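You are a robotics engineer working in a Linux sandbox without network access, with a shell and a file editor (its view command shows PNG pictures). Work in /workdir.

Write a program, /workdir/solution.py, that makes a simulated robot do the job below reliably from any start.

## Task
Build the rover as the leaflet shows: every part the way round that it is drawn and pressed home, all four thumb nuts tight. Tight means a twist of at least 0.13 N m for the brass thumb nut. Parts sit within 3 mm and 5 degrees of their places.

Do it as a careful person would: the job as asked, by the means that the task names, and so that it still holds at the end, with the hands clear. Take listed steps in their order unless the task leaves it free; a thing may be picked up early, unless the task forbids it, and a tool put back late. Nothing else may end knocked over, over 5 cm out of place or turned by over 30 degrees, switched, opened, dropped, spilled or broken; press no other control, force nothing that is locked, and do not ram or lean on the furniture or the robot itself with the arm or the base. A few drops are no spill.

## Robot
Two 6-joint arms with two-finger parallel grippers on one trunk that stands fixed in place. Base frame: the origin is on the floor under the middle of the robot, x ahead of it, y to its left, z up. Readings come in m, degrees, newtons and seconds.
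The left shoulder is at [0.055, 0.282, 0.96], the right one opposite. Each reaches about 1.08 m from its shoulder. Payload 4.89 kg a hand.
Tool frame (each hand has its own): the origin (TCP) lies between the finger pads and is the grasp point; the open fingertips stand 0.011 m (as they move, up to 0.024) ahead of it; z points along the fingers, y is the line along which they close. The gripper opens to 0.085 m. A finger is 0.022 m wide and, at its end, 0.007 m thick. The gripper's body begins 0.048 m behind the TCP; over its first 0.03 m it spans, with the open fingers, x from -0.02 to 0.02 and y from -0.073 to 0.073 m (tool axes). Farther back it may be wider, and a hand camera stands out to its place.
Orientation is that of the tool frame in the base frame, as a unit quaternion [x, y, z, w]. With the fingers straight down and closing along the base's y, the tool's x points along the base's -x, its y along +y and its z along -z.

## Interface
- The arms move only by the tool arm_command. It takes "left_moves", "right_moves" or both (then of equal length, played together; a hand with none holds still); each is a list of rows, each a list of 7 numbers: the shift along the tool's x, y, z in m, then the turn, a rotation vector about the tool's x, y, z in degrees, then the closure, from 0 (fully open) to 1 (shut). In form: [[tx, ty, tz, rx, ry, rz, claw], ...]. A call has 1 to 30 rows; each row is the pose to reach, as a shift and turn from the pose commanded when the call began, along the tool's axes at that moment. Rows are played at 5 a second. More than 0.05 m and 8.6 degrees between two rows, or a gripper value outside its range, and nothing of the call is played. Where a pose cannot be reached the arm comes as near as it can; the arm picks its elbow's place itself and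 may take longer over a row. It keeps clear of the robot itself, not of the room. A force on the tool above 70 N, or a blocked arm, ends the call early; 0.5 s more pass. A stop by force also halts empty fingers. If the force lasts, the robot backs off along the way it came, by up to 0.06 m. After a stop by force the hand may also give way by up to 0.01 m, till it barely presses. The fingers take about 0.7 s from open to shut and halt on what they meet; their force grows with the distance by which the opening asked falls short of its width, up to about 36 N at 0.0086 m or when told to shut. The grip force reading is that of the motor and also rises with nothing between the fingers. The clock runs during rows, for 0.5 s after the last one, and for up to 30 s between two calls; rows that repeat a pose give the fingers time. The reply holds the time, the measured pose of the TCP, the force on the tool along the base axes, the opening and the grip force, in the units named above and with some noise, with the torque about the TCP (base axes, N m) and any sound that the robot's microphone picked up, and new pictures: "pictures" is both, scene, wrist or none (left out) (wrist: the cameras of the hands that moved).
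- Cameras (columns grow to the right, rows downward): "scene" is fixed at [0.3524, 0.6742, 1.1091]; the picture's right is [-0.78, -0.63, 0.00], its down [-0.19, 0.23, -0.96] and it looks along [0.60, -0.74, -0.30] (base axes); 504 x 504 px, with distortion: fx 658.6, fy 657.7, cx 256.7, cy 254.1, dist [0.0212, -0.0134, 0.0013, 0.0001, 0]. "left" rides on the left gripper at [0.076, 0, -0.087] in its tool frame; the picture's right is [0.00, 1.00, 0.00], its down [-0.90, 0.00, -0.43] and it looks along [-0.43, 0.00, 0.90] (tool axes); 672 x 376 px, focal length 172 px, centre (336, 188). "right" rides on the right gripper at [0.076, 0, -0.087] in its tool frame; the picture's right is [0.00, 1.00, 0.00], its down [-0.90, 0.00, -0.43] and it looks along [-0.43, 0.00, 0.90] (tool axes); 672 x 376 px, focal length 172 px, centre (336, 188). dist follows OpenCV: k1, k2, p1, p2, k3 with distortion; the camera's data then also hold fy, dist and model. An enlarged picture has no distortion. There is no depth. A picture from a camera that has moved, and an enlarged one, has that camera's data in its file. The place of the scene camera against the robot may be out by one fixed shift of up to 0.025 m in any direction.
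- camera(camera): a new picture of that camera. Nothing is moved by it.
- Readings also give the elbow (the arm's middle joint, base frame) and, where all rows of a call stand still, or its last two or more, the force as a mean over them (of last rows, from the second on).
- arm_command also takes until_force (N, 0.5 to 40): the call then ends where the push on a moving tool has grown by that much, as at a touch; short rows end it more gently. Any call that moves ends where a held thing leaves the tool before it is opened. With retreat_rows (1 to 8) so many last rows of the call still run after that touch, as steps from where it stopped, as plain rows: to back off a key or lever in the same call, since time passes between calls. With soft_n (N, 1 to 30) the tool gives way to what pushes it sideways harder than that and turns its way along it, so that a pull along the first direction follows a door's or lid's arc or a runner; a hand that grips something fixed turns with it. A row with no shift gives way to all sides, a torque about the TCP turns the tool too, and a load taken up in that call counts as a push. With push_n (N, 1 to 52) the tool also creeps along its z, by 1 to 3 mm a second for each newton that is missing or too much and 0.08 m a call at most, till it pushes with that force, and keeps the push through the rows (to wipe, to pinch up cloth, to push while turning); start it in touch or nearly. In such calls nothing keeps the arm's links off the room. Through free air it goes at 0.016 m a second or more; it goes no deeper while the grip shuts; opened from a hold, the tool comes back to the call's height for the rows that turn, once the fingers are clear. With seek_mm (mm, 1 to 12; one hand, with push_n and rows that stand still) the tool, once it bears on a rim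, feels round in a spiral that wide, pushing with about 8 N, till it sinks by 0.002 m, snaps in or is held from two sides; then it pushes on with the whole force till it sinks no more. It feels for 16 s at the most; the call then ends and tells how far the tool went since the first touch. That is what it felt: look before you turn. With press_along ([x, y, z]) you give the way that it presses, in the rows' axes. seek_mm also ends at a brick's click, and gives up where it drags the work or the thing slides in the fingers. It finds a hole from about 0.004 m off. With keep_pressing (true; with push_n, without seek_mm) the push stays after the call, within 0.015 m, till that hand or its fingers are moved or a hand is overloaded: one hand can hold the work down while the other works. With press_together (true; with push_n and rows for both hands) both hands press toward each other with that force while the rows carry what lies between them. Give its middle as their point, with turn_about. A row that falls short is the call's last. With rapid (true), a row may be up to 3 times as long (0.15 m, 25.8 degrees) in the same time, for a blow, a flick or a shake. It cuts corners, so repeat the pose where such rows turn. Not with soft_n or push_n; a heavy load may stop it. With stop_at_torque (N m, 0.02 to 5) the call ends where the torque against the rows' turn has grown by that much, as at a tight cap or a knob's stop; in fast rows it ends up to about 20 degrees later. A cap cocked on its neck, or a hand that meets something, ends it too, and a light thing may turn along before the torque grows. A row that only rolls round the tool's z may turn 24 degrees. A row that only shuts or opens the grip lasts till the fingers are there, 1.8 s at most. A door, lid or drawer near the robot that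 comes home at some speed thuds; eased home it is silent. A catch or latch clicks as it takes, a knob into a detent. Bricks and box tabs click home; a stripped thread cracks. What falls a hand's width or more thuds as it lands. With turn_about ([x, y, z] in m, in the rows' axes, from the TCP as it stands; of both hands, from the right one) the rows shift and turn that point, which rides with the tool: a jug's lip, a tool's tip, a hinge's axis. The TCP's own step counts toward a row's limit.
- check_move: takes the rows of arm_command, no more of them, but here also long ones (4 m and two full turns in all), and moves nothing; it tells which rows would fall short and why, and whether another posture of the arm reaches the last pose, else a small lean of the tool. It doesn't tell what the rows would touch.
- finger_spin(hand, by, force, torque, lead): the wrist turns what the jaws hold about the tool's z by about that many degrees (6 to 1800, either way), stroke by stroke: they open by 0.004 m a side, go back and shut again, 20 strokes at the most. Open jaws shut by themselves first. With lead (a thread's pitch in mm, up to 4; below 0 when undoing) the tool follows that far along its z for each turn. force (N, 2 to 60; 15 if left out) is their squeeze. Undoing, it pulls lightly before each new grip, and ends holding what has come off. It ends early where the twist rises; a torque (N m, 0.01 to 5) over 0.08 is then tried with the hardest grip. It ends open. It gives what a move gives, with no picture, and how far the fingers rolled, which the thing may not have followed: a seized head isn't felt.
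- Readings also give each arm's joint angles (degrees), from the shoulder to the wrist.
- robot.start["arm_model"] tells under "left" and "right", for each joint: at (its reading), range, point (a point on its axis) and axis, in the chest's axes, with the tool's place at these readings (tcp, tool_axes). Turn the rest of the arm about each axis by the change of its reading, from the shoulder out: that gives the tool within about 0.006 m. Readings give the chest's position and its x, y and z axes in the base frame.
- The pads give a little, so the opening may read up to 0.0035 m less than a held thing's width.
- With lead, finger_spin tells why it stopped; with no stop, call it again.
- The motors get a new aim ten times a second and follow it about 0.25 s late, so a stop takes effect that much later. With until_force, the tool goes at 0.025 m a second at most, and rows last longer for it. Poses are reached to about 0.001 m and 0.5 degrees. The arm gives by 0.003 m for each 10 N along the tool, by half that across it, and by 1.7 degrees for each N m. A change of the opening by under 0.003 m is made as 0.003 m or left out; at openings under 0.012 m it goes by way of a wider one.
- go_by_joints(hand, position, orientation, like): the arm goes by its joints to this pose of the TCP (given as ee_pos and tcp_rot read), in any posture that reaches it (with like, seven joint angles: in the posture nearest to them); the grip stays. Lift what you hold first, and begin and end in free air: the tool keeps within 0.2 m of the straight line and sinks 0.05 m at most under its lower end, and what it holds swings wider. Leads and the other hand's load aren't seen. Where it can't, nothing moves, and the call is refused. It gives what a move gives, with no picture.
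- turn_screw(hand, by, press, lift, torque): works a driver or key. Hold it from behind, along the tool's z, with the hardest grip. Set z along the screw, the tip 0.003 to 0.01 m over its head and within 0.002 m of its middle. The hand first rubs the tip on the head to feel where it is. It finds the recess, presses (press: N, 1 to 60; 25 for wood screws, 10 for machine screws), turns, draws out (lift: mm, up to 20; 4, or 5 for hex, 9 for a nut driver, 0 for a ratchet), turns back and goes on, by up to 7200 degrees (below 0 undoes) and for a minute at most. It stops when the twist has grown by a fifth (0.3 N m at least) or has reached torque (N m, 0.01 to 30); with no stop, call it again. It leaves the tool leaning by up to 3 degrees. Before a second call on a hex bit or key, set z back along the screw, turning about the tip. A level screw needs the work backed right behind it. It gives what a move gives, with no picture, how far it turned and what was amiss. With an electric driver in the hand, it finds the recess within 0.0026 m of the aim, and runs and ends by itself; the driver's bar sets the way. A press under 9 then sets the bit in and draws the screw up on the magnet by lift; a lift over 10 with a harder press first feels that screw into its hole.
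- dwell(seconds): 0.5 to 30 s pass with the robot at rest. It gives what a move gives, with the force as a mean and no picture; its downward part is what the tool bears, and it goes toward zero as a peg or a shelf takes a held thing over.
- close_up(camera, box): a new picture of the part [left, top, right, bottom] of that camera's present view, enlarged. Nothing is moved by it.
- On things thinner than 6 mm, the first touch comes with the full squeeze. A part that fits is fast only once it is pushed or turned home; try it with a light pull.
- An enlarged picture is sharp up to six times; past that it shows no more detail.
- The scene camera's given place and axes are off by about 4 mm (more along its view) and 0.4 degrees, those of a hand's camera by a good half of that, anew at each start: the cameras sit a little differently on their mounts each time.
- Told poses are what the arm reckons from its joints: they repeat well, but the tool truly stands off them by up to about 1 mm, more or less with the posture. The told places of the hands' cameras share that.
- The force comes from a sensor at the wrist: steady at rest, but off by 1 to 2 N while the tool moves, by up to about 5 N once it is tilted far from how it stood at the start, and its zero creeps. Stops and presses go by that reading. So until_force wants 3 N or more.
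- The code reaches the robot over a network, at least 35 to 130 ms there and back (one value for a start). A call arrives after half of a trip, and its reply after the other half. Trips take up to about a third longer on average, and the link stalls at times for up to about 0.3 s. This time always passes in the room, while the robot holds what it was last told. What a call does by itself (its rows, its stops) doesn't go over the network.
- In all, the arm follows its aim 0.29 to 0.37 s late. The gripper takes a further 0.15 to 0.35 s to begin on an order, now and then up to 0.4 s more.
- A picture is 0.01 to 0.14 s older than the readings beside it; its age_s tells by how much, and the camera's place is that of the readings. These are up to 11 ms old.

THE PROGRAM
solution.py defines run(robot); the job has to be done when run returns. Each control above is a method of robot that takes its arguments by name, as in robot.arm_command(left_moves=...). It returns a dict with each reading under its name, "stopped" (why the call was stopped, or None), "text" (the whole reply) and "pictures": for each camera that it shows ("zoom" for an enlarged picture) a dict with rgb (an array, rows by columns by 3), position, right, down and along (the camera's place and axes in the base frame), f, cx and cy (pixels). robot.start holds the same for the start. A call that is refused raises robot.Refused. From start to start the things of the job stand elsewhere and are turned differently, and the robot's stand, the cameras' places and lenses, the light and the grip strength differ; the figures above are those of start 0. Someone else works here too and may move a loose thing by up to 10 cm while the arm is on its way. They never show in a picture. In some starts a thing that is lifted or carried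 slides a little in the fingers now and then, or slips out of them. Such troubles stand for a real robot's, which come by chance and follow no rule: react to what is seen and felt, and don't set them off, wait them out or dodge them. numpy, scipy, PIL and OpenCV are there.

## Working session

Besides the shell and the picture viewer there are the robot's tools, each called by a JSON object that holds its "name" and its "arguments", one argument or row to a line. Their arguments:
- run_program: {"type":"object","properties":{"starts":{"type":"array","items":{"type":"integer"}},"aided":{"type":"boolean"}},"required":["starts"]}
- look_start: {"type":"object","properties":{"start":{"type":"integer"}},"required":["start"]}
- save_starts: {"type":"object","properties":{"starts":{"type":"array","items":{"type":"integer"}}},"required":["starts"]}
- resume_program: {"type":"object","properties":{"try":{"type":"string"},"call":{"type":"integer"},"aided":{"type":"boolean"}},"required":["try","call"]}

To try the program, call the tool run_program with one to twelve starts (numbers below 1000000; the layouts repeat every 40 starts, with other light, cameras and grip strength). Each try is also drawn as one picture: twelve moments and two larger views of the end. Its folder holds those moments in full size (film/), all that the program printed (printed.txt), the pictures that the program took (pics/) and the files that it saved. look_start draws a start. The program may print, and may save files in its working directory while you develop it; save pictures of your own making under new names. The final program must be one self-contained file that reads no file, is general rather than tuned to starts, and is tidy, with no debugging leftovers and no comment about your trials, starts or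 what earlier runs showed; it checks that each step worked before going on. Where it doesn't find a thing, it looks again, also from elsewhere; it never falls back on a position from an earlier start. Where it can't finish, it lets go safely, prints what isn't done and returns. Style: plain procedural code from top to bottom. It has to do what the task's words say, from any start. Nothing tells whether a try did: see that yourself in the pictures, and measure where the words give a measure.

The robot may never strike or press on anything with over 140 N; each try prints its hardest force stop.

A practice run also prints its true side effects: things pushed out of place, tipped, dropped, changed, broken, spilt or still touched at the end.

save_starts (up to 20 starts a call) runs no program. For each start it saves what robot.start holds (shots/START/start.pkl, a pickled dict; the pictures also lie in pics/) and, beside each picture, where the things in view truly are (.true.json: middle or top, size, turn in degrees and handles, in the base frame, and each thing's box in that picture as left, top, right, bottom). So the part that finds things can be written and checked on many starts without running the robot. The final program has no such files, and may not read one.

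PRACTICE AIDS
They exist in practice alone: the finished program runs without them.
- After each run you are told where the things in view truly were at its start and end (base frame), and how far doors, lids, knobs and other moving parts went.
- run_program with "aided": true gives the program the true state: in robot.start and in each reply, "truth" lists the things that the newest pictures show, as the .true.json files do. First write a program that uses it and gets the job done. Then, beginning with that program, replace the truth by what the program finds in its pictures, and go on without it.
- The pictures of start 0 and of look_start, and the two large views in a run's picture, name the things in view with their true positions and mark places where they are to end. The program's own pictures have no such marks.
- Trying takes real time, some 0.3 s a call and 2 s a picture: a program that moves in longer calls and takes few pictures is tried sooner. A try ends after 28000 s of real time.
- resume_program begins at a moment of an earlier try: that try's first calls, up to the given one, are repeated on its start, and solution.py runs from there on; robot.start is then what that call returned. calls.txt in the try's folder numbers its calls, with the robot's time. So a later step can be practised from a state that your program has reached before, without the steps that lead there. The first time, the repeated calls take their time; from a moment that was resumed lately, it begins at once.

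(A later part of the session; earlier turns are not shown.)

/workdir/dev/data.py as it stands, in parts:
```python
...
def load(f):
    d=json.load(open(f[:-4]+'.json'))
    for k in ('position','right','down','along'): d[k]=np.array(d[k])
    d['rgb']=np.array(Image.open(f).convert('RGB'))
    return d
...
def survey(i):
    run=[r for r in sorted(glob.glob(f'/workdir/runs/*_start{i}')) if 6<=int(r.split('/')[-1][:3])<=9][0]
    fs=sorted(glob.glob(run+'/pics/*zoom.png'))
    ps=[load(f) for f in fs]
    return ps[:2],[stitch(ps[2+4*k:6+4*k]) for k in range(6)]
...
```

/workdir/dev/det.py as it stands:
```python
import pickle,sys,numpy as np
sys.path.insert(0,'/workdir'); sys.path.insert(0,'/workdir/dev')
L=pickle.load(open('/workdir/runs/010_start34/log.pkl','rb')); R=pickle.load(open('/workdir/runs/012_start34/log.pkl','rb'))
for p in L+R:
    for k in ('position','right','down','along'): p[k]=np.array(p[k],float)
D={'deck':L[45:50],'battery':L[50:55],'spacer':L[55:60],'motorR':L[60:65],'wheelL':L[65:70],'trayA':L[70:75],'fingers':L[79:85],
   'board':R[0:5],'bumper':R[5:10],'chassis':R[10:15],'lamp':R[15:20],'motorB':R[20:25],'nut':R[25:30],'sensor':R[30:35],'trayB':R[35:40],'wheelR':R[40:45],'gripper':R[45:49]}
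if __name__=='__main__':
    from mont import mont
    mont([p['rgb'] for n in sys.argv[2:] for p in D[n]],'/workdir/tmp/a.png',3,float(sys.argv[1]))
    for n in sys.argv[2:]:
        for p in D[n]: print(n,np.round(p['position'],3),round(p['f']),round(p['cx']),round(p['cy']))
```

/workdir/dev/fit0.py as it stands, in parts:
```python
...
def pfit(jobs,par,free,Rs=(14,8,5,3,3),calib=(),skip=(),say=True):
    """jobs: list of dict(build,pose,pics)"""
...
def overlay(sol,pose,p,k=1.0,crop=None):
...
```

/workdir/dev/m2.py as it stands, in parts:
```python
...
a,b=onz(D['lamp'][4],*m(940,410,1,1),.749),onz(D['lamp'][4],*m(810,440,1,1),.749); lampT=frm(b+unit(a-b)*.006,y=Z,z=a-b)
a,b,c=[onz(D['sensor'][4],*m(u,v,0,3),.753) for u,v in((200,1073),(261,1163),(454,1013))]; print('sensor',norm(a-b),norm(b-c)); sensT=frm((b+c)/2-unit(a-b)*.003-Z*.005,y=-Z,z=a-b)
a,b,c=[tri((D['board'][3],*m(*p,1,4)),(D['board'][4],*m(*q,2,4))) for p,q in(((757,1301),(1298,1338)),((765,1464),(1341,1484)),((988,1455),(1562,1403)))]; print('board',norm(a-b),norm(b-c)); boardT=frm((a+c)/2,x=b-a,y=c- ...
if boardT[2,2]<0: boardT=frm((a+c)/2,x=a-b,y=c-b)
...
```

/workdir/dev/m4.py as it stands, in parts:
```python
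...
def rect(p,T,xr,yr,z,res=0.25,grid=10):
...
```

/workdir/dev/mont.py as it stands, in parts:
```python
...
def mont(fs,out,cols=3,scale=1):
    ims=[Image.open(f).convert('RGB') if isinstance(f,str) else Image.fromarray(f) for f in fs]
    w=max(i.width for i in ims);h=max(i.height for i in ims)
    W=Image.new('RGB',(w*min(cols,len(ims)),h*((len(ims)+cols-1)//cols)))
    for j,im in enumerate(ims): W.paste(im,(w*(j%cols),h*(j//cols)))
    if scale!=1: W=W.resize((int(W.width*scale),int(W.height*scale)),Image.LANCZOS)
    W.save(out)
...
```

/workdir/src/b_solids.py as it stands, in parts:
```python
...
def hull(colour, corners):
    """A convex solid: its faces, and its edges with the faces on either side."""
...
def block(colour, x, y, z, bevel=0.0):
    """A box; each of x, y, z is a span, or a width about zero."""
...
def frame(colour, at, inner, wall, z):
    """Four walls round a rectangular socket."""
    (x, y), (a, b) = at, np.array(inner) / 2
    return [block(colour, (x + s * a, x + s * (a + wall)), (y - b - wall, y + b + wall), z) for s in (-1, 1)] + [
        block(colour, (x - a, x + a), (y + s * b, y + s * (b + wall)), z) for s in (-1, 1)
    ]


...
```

View /workdir/tmp/a.png

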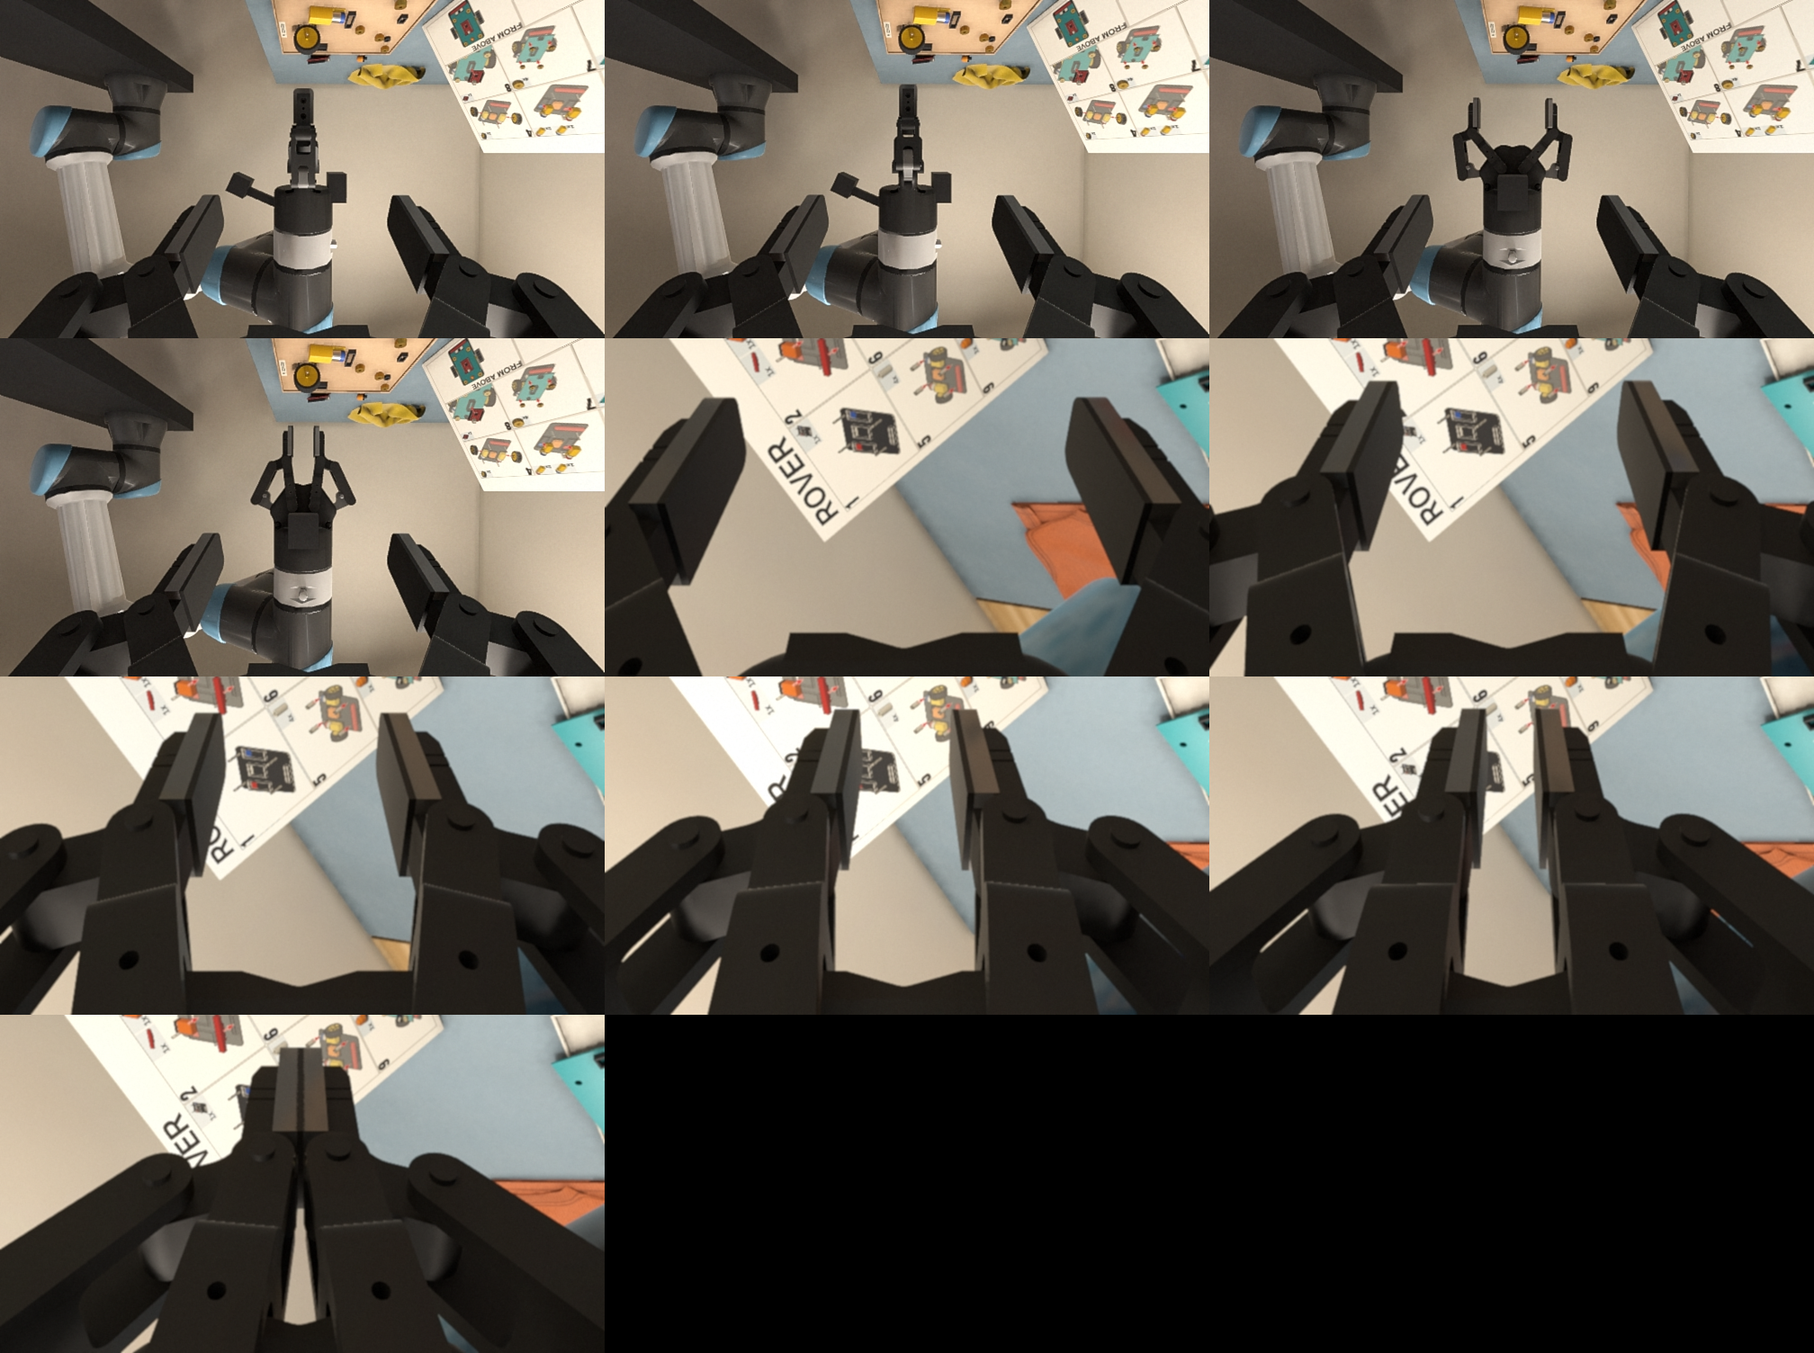

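```bash
cd /workdir/dev; cat > m6.py <<'E'
from m5 import *
par,poses,C0=pickle.load(open('../tmp/fit2.pkl','rb')); CAM.update(C0)
def tipz(w): return -33+np.sqrt(57.5**2-(w/2-5.7)**2)
def slab(colour,hx,pts): return hull(colour,[[s*hx,y,z] for y,z in pts for s in(-1,1)])
def grip(w,p):
    a=w/2+p['ga']; t=tipz(w)+p['gt']; out=[]
    for s in(-1,1):
        f=lambda hx,pts: slab('black',hx,[(s*y,z) for y,z in pts])
        out+=[f(p['gw'],[(a,t),(a+p['gth'],t),(a+p['gth'],t-p['gl']),(a,t-p['gl'])]),
              f(7.5,[(a+7,t-9),(a+11.5,t-11),(a+13.5,t-18),(a+13.5,t-50),(a+7,t-50)]),
              f(13.5,[(a+2,t-42),(a+8,t-38.5),(a+28,t-45),(a+32,t-52),(a+26,t-58),(a+4,t-52)]),
              f(19.5,[((a+7.5)*.62+13.2*.38+d,(t-44.5)*.62-77.5*.38+e) for d,e in((-7,3),(7,3),(7,-4),(-7,-4))]+[(7,-80),(20,-80)]),
              f(13.5,[(a+3,t-46),(a+14,t-46),(19,-78),(8,-78)]),
              f(11,[(a+20,t-52),(a+32,t-50),(a*.55+51,t-92),(a*.55+44,t-98),(28,-90),(28,-78)])]
    return out
def body():
    return [block('black',40,66,(-90,-62)),block('black',30,36,(-62,-48)),rod('black',[(-83,74),(-185,78)]),block('black',(-58,-33),36,(-108,-68)),
            block('black',(70,100),30,(-108,-78)),slab('black',0,[]) if 0 else hull('black',[[x,y,z] for y in(-7,7) for x,z in((35,-105),(35,-118),(78,-92),(78,-104))])]
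par.update(ga=0,gt=0,gw=11,gth=7.5,gl=37.5)
if __name__=='__main__':
  for p in D['fingers']:
    w=p['opening']*1e3; q=dict(par); j=dict(build=lambda p_:[s for i,s in enumerate(grip(w,p_)) if i%6==0],pose=p['tcp'],pics=[p],prior=[1e6]*6)
    print(w,end=' '); pfit([j],q,['ga','gt','gth'],Rs=(8,5,3,3))
  ims=[overlay(grip(p['opening']*1e3,par)+body(),p['other'],p,3,15) for p in D['gripper']]
  ims+=[overlay(grip(p['opening']*1e3,par),p['tcp'],p,.8) for p in D['fingers'][0:6:2]]
  mont(ims,'/workdir/tmp/a.png',4,1)
E
python m6.py | grep -v pose
```

```text
sensor 0.019657212187756918 0.044442343490387094
board 0.04204301291273732 0.056793175053935316
85.2 Traceback (most recent call last):
  File "/workdir/dev/m6.py", line 23, in <module>
    print(w,end=' '); pfit([j],q,['ga','gt','gth'],Rs=(8,5,3,3))
                      ~~~~^^^^^^^^^^^^^^^^^^^^^^^^^^^^^^^^^^^^^^
  File "/workdir/dev/fit0.py", line 60, in pfit
    C=cam(p); eye=apply(inv(j['pose']),C[:3,3]); dist=norm(eye)
                        ~~~^^^^^^^^^^^
    a, wrap = _makearray(a)
              ~~~~~~~~~~^^^
    new = asarray(a)
ValueError: setting an array element with a sequence. The requested array has an inhomogeneous shape after 2 dimensions. The detected shape was (2, 3) + inhomogeneous part.
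```

View /workdir/tmp/a.png

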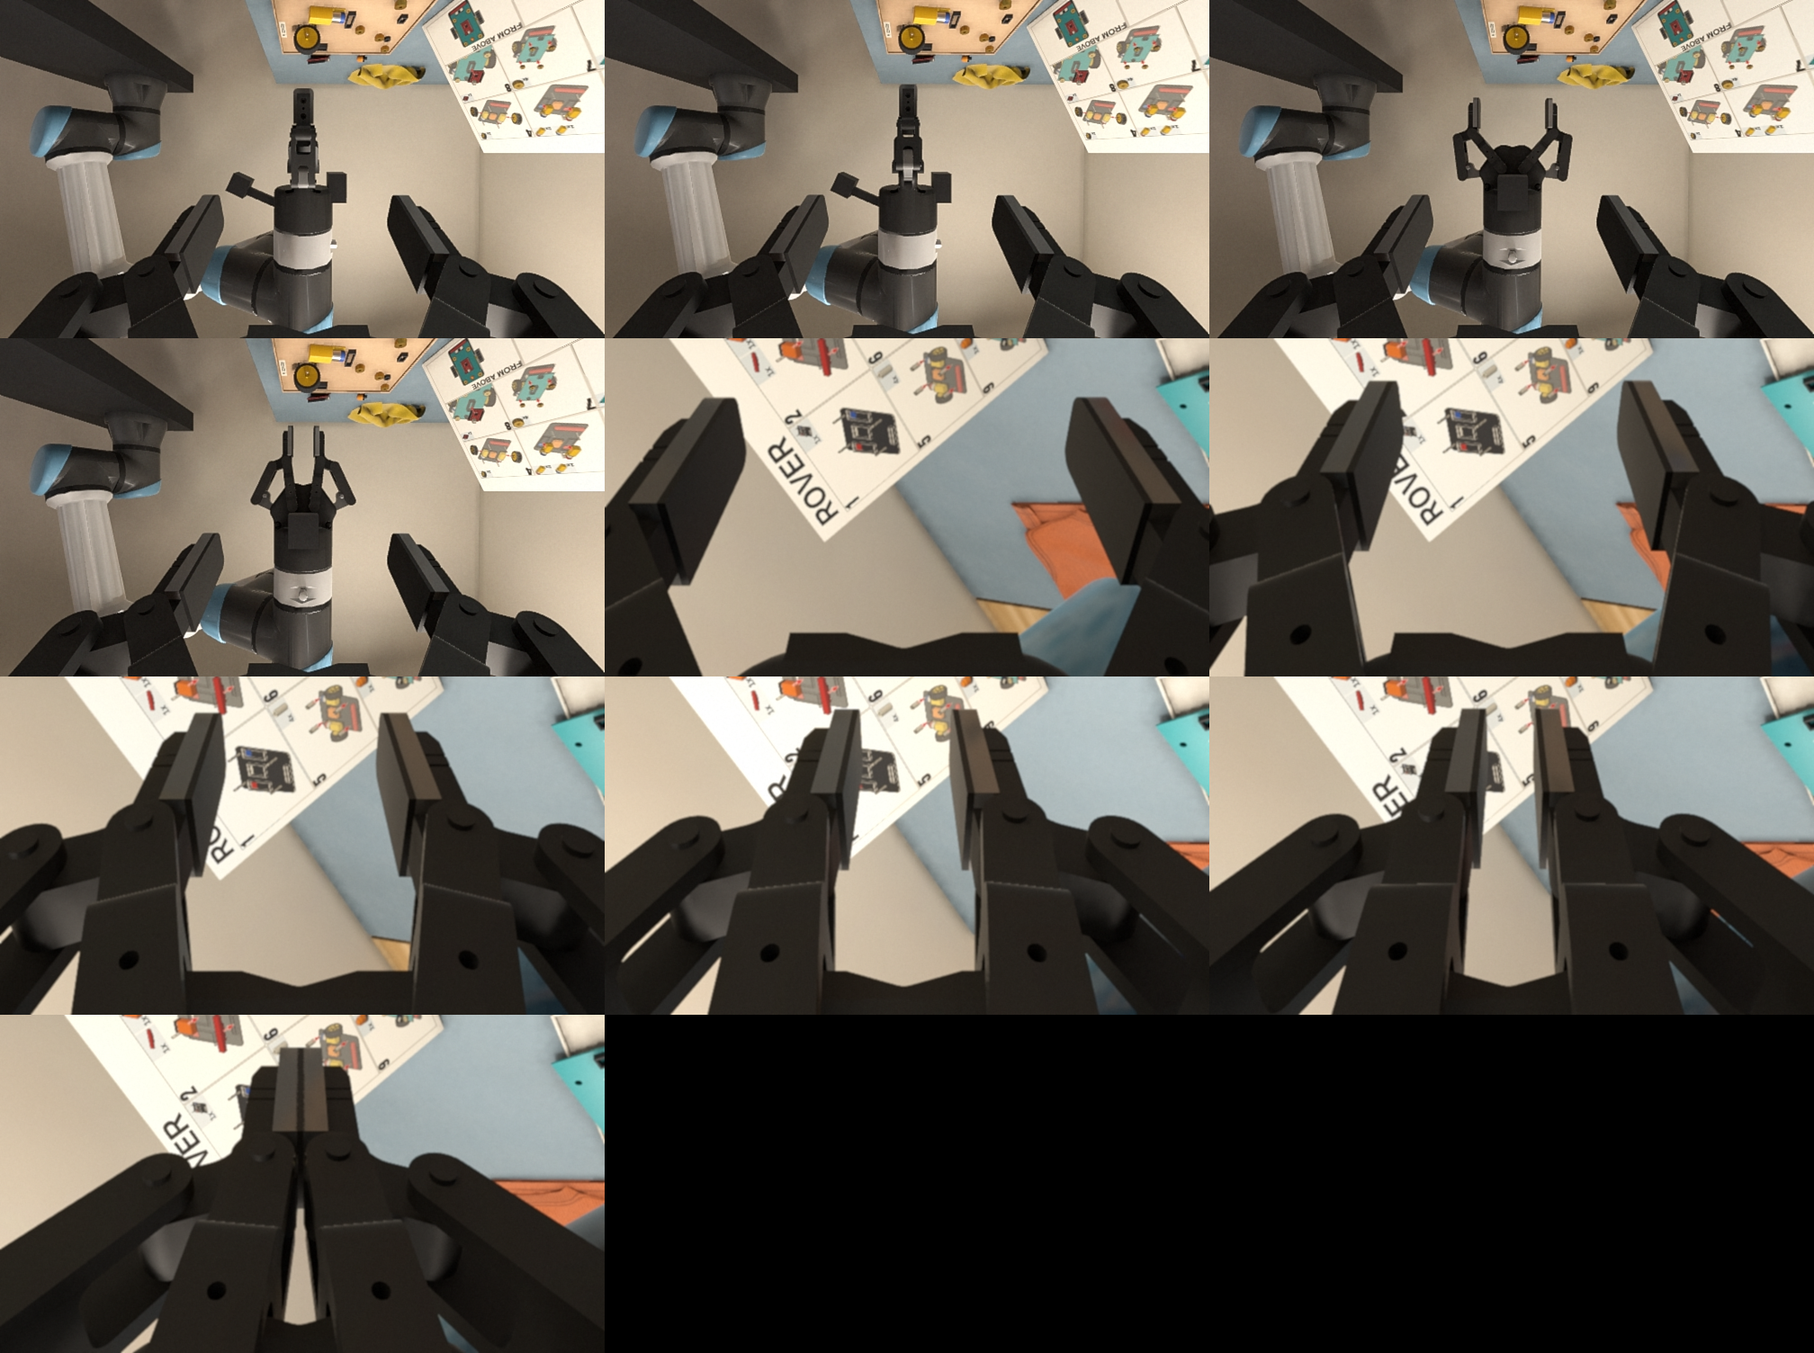

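```bash
cd /workdir/dev; cat >> det.py <<'E'
for p in L:
    if isinstance(p['tcp'],tuple):
        T=np.eye(4); T[:3,3]=p['tcp'][0]; T[:3,:3]=p['tcp'][1]; p['tcp']=T
E
sed -i "s/; print('sensor',norm(a-b),norm(b-c))//; s/; print('board',norm(a-b),norm(b-c))//" m2.py
python m6.py | grep -v pose
```

```text
85.2 med|r| 0.96 in1px 0.51 ga=0.25(0.04) gt=-0.49(0.08) gth=6.81(0.07)
60.0 med|r| 0.72 in1px 0.59 ga=0.76(0.04) gt=-0.62(0.08) gth=6.55(0.07)
43.2 med|r| 0.67 in1px 0.61 ga=0.75(0.04) gt=-0.67(0.08) gth=6.54(0.07)
25.2 med|r| 0.60 in1px 0.61 ga=0.85(0.03) gt=-0.63(0.08) gth=6.53(0.07)
13.2 med|r| 0.64 in1px 0.59 ga=-0.86(0.03) gt=-0.70(0.08) gth=8.27(0.06)
0.0 med|r| 0.55 in1px 0.73 ga=-0.45(0.71) gt=-0.66(0.08) gth=7.05(0.71)
```

View /workdir/tmp/a.png

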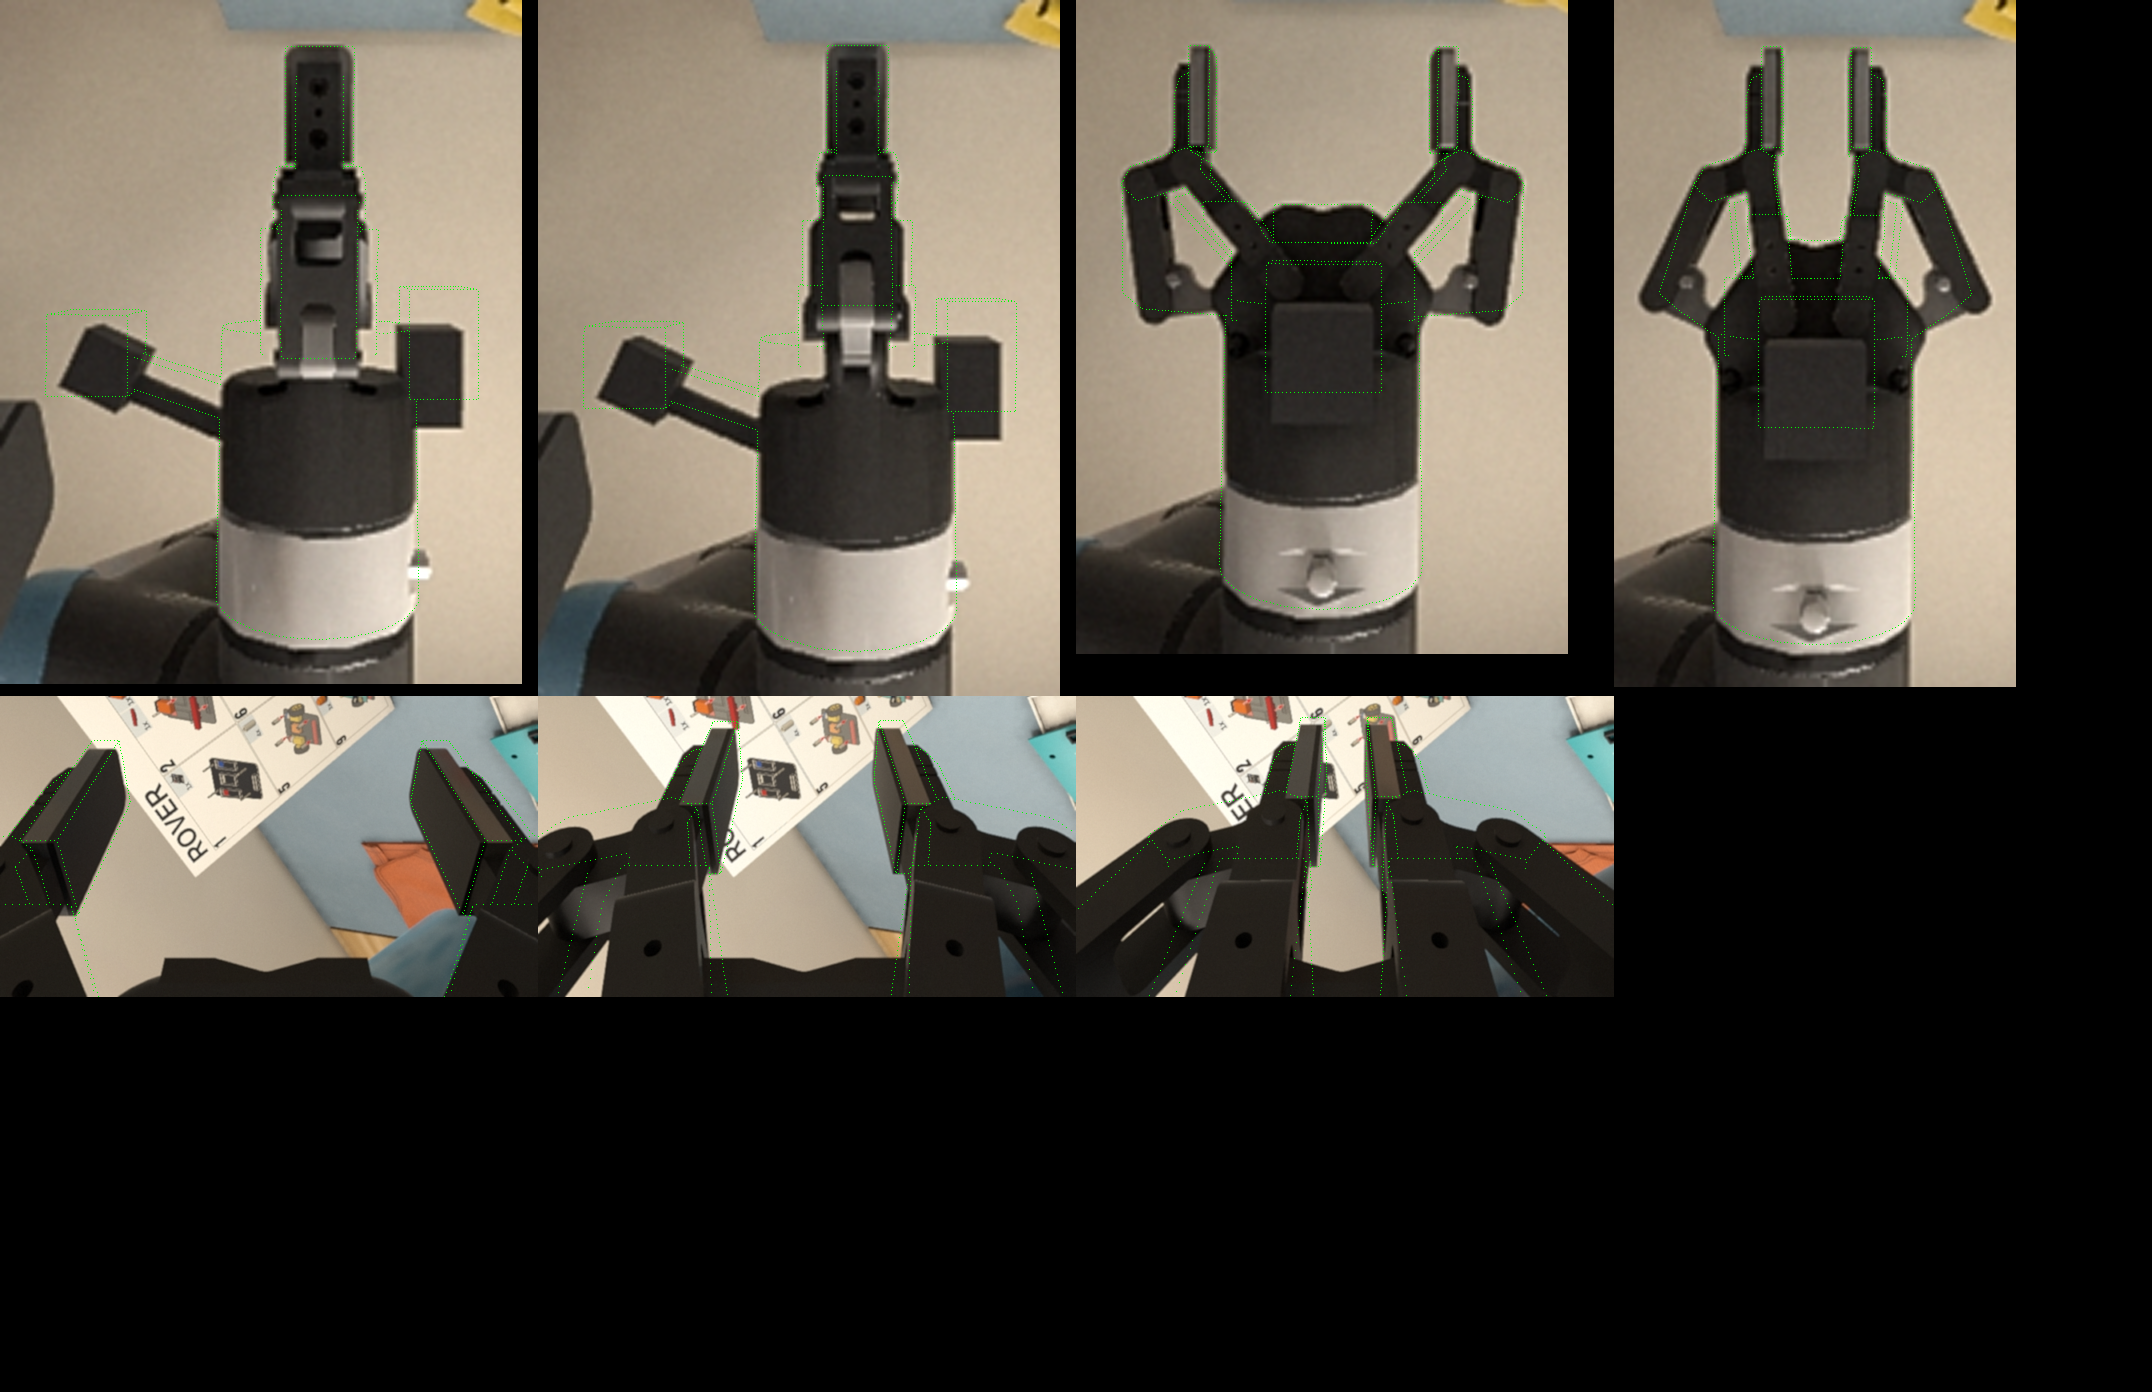

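```bash
cd /workdir/dev; cat > m7.py <<'E'
from m6 import *
from data import survey
if __name__=='__main__':
    hi,st=survey(34)
    for i,p in enumerate(st): p['hand']='right' if i%2==0 else 'left'
    mont([rect(st[3],at(.66,.28,.745,-90),(-130,130),(-200,170),0,.35),rect(st[2],at(.66,-.22,.745,-90),(-130,130),(-200,170),0,.35),np.vstack([D['trayB'][i]['rgb'] for i in (0,1,3)])],'/workdir/tmp/a.png',3,1)
E
python m7.py
```

```text
(no output)
```

View /workdir/tmp/a.png

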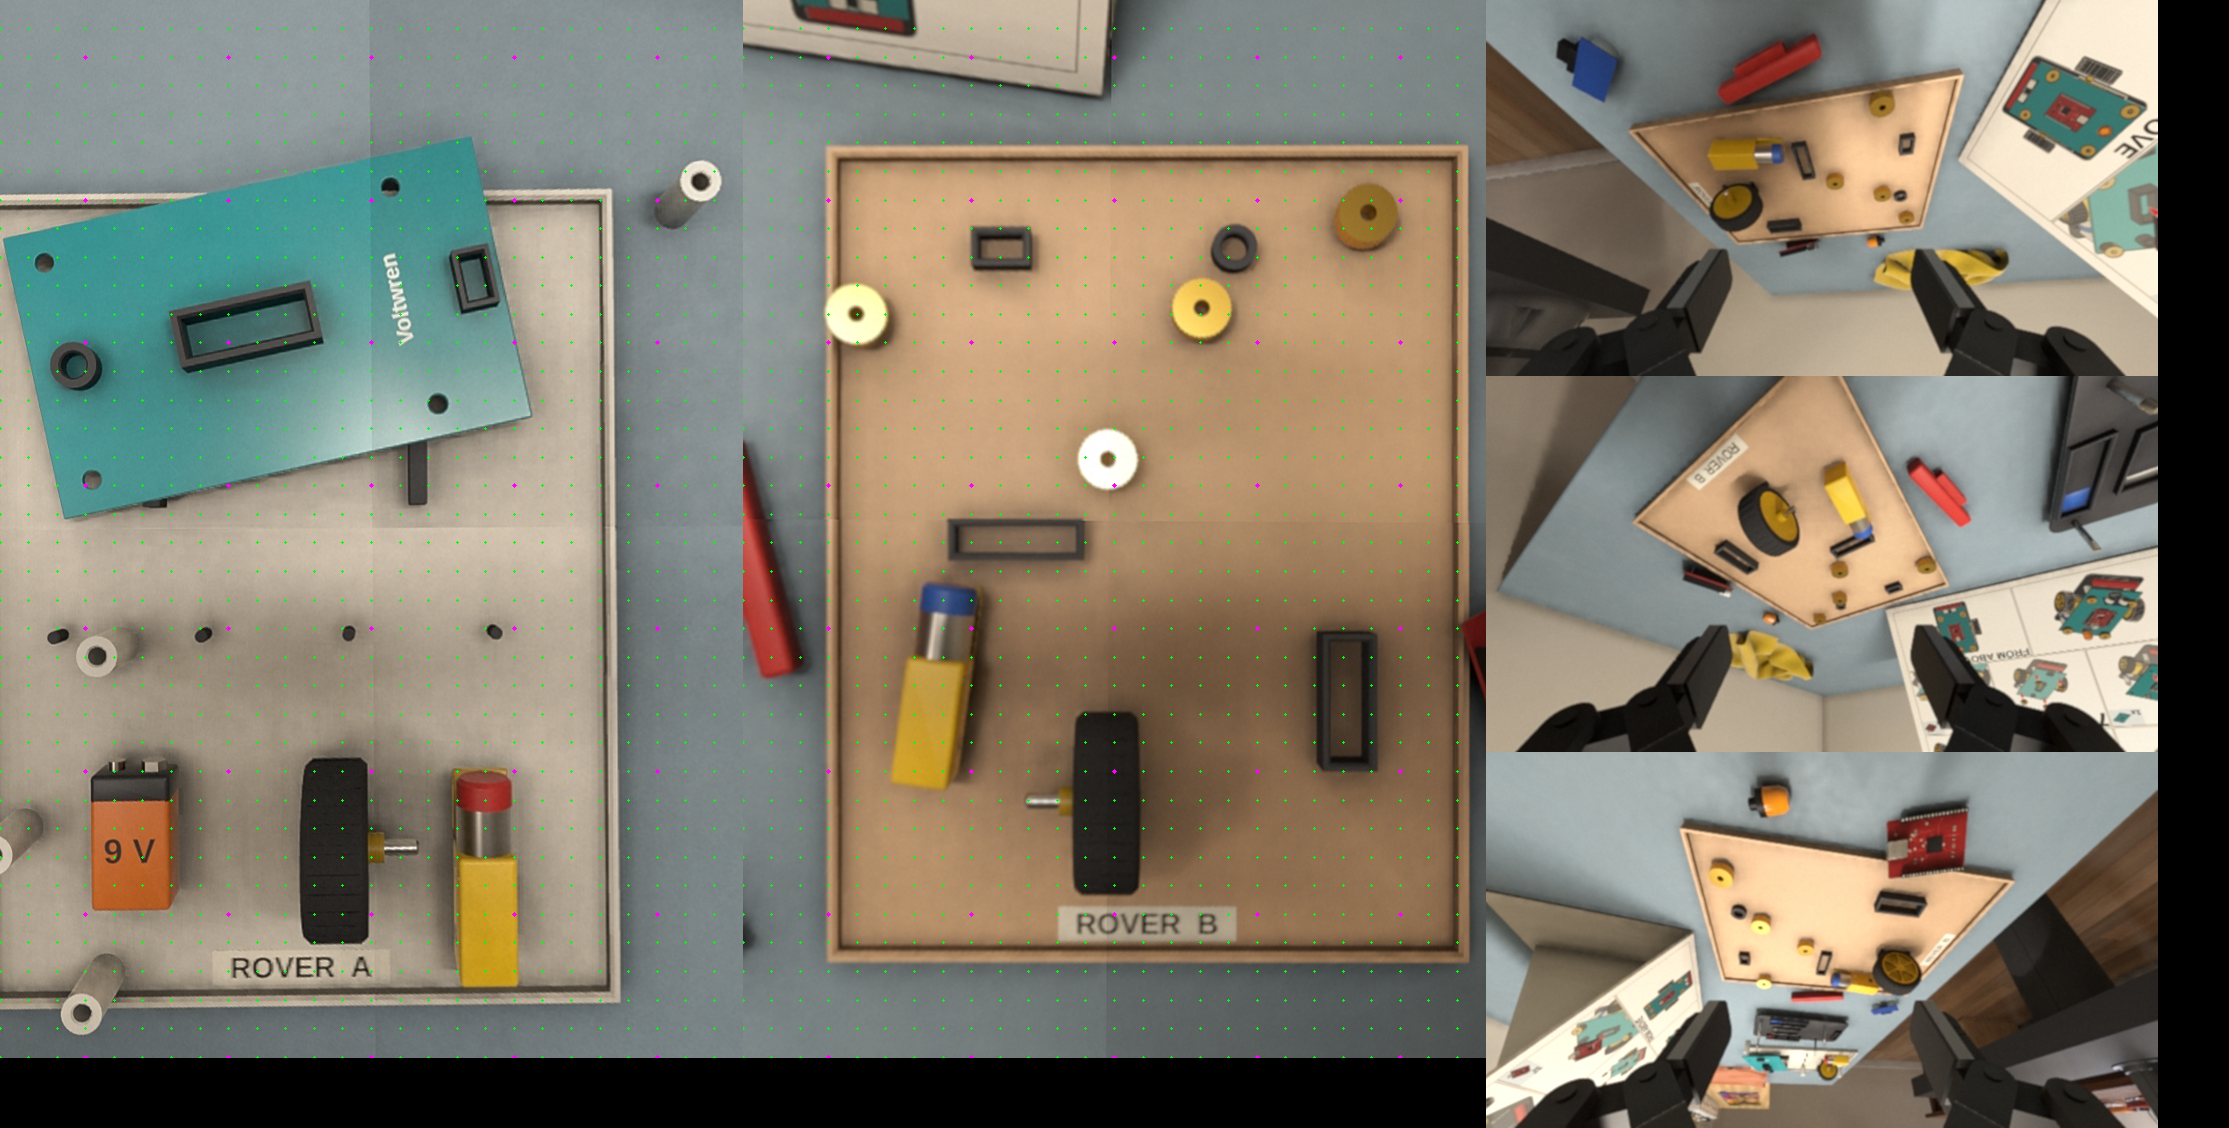

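```bash
cd /workdir/dev; cat > m8.py <<'E'
from m7 import *
def tray(p,c): return [block(c,p['tw']-2*p['tt'],p['tl']-2*p['tt'],(0,5))]+frame(c,(0,0),(p['tw']-2*p['tt'],p['tl']-2*p['tt']),p['tt'],(0,p['th']))
def trayB(p):
    return tray(p,'tan')+frame('black',(p['Bsx'],p['Bsy']),(14.6,8.6),p['Bsw'],(5,p['Bsz']))+frame('black',(p['Bux'],p['Buy']),(40.8,8.8),p['Buw'],(5,p['Buz']))+frame('black',(p['Bbx'],p['Bby']),(12.8,40.8),p['Bbw'],(5,p['Bbz']))+[rod('black',[(5,p['Bld']),(p['Blz'],p['Bld'])],2,(p['Blx'],p['Bly']))]
def trayA(p):
    return tray(p,'white')+[rod('black',[(5,p['Apd']),(p['Apz'],p['Apd'])],2,(p['Apx']+p['Aps']*k,p['Apy']),10) for k in(-1.5,-.5,.5,1.5)]+[block('black',(x-p['Arw']/2,x+p['Arw']/2),(p['Ary'],p['Ary1']),(5,p['Arz'])) for x in(p['Ar0'],p['Ar1'])]
par.update(tw=220,tl=280,tt=3,th=11,Bsx=-50,Bsy=104,Bsw=2.4,Bsz=13,Bux=-45,Buy=5,Buw=2.4,Buz=11,Bbx=68,Bby=-50,Bbw=3,Bbz=16,Bld=14.6,Blz=12,Blx=30,Bly=104,Apd=4,Apz=15,Apx=-5,Aps=50,Apy=-12,Arw=6,Ary=35,Ary1=125,Arz=17,Ar0=-47,Ar1=43)
hi,st=survey(34)
for i,p in enumerate(st): p['hand']='right' if i%2==0 else 'left'
jA=dict(build=trayA,pose=at(.66,.28,.74,-90)@at(-.024,-.0386,0,.6),pics=D['trayA']+st[1::2]+D['deck']);jB=dict(build=trayB,pose=at(.66,-.22,.74,-90)@at(.0115,-.024,0),pics=D['trayB']+st[0::2])
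if __name__=='__main__':
  for j in (jA,jB): j['prior']=[100,100,1e5,1e4,1e4,10]
  pfit([jA,jB],par,[k for k in par if k[0] in 'tAB'],Rs=(8,8,6,4,3,3))
  mont([overlay(j['build'](par),j['pose'],p,k,8) for j in(jA,jB) for p,k in((j['pics'][1],1.5),(j['pics'][6],1))],'/workdir/tmp/a.png',4,1)
E
python m8.py
```

```text
med|r| 0.61 in1px 0.67 tw=220.33(0.04) tl=280.86(0.05) tt=3.74(0.02) th=10.04(0.03) Bsx=-50.48(0.11) Bsy=105.32(0.09) Bsw=2.22(0.08) Bsz=12.14(0.25) Bux=-45.07(0.10) Buy=4.92(0.05) Buw=2.60(0.06) Buz=13.07(0.23) Bbx=67.92(0.06) Bby=-49.73(0.09) Bbw=2.59(0.05) Bbz=17.30(0.17) Bld=14.60(0.17) Blz=10.85(0.28) Blx=29.43(0.13) Bly=105.46(0.13) Apd=0.00(0.11) Apz=15.25(0.13) Apx=-5.16(0.07) Aps=50.03(0.06) Apy=-11.46(0.09) Arw=8.84(0.12) Ary=34.24(0.13) Ary1=126.47(0.38) Arz=16.62(0.12) Ar0=-45.57(0.13) Ar1=43.63(0.07)
 pose [620.9 305.6 739.9] [-8.94e+01 -1.00e-02  0.00e+00]
 pose [ 636.3 -231.1  740.1] [-90.09  -0.    -0.  ]
```

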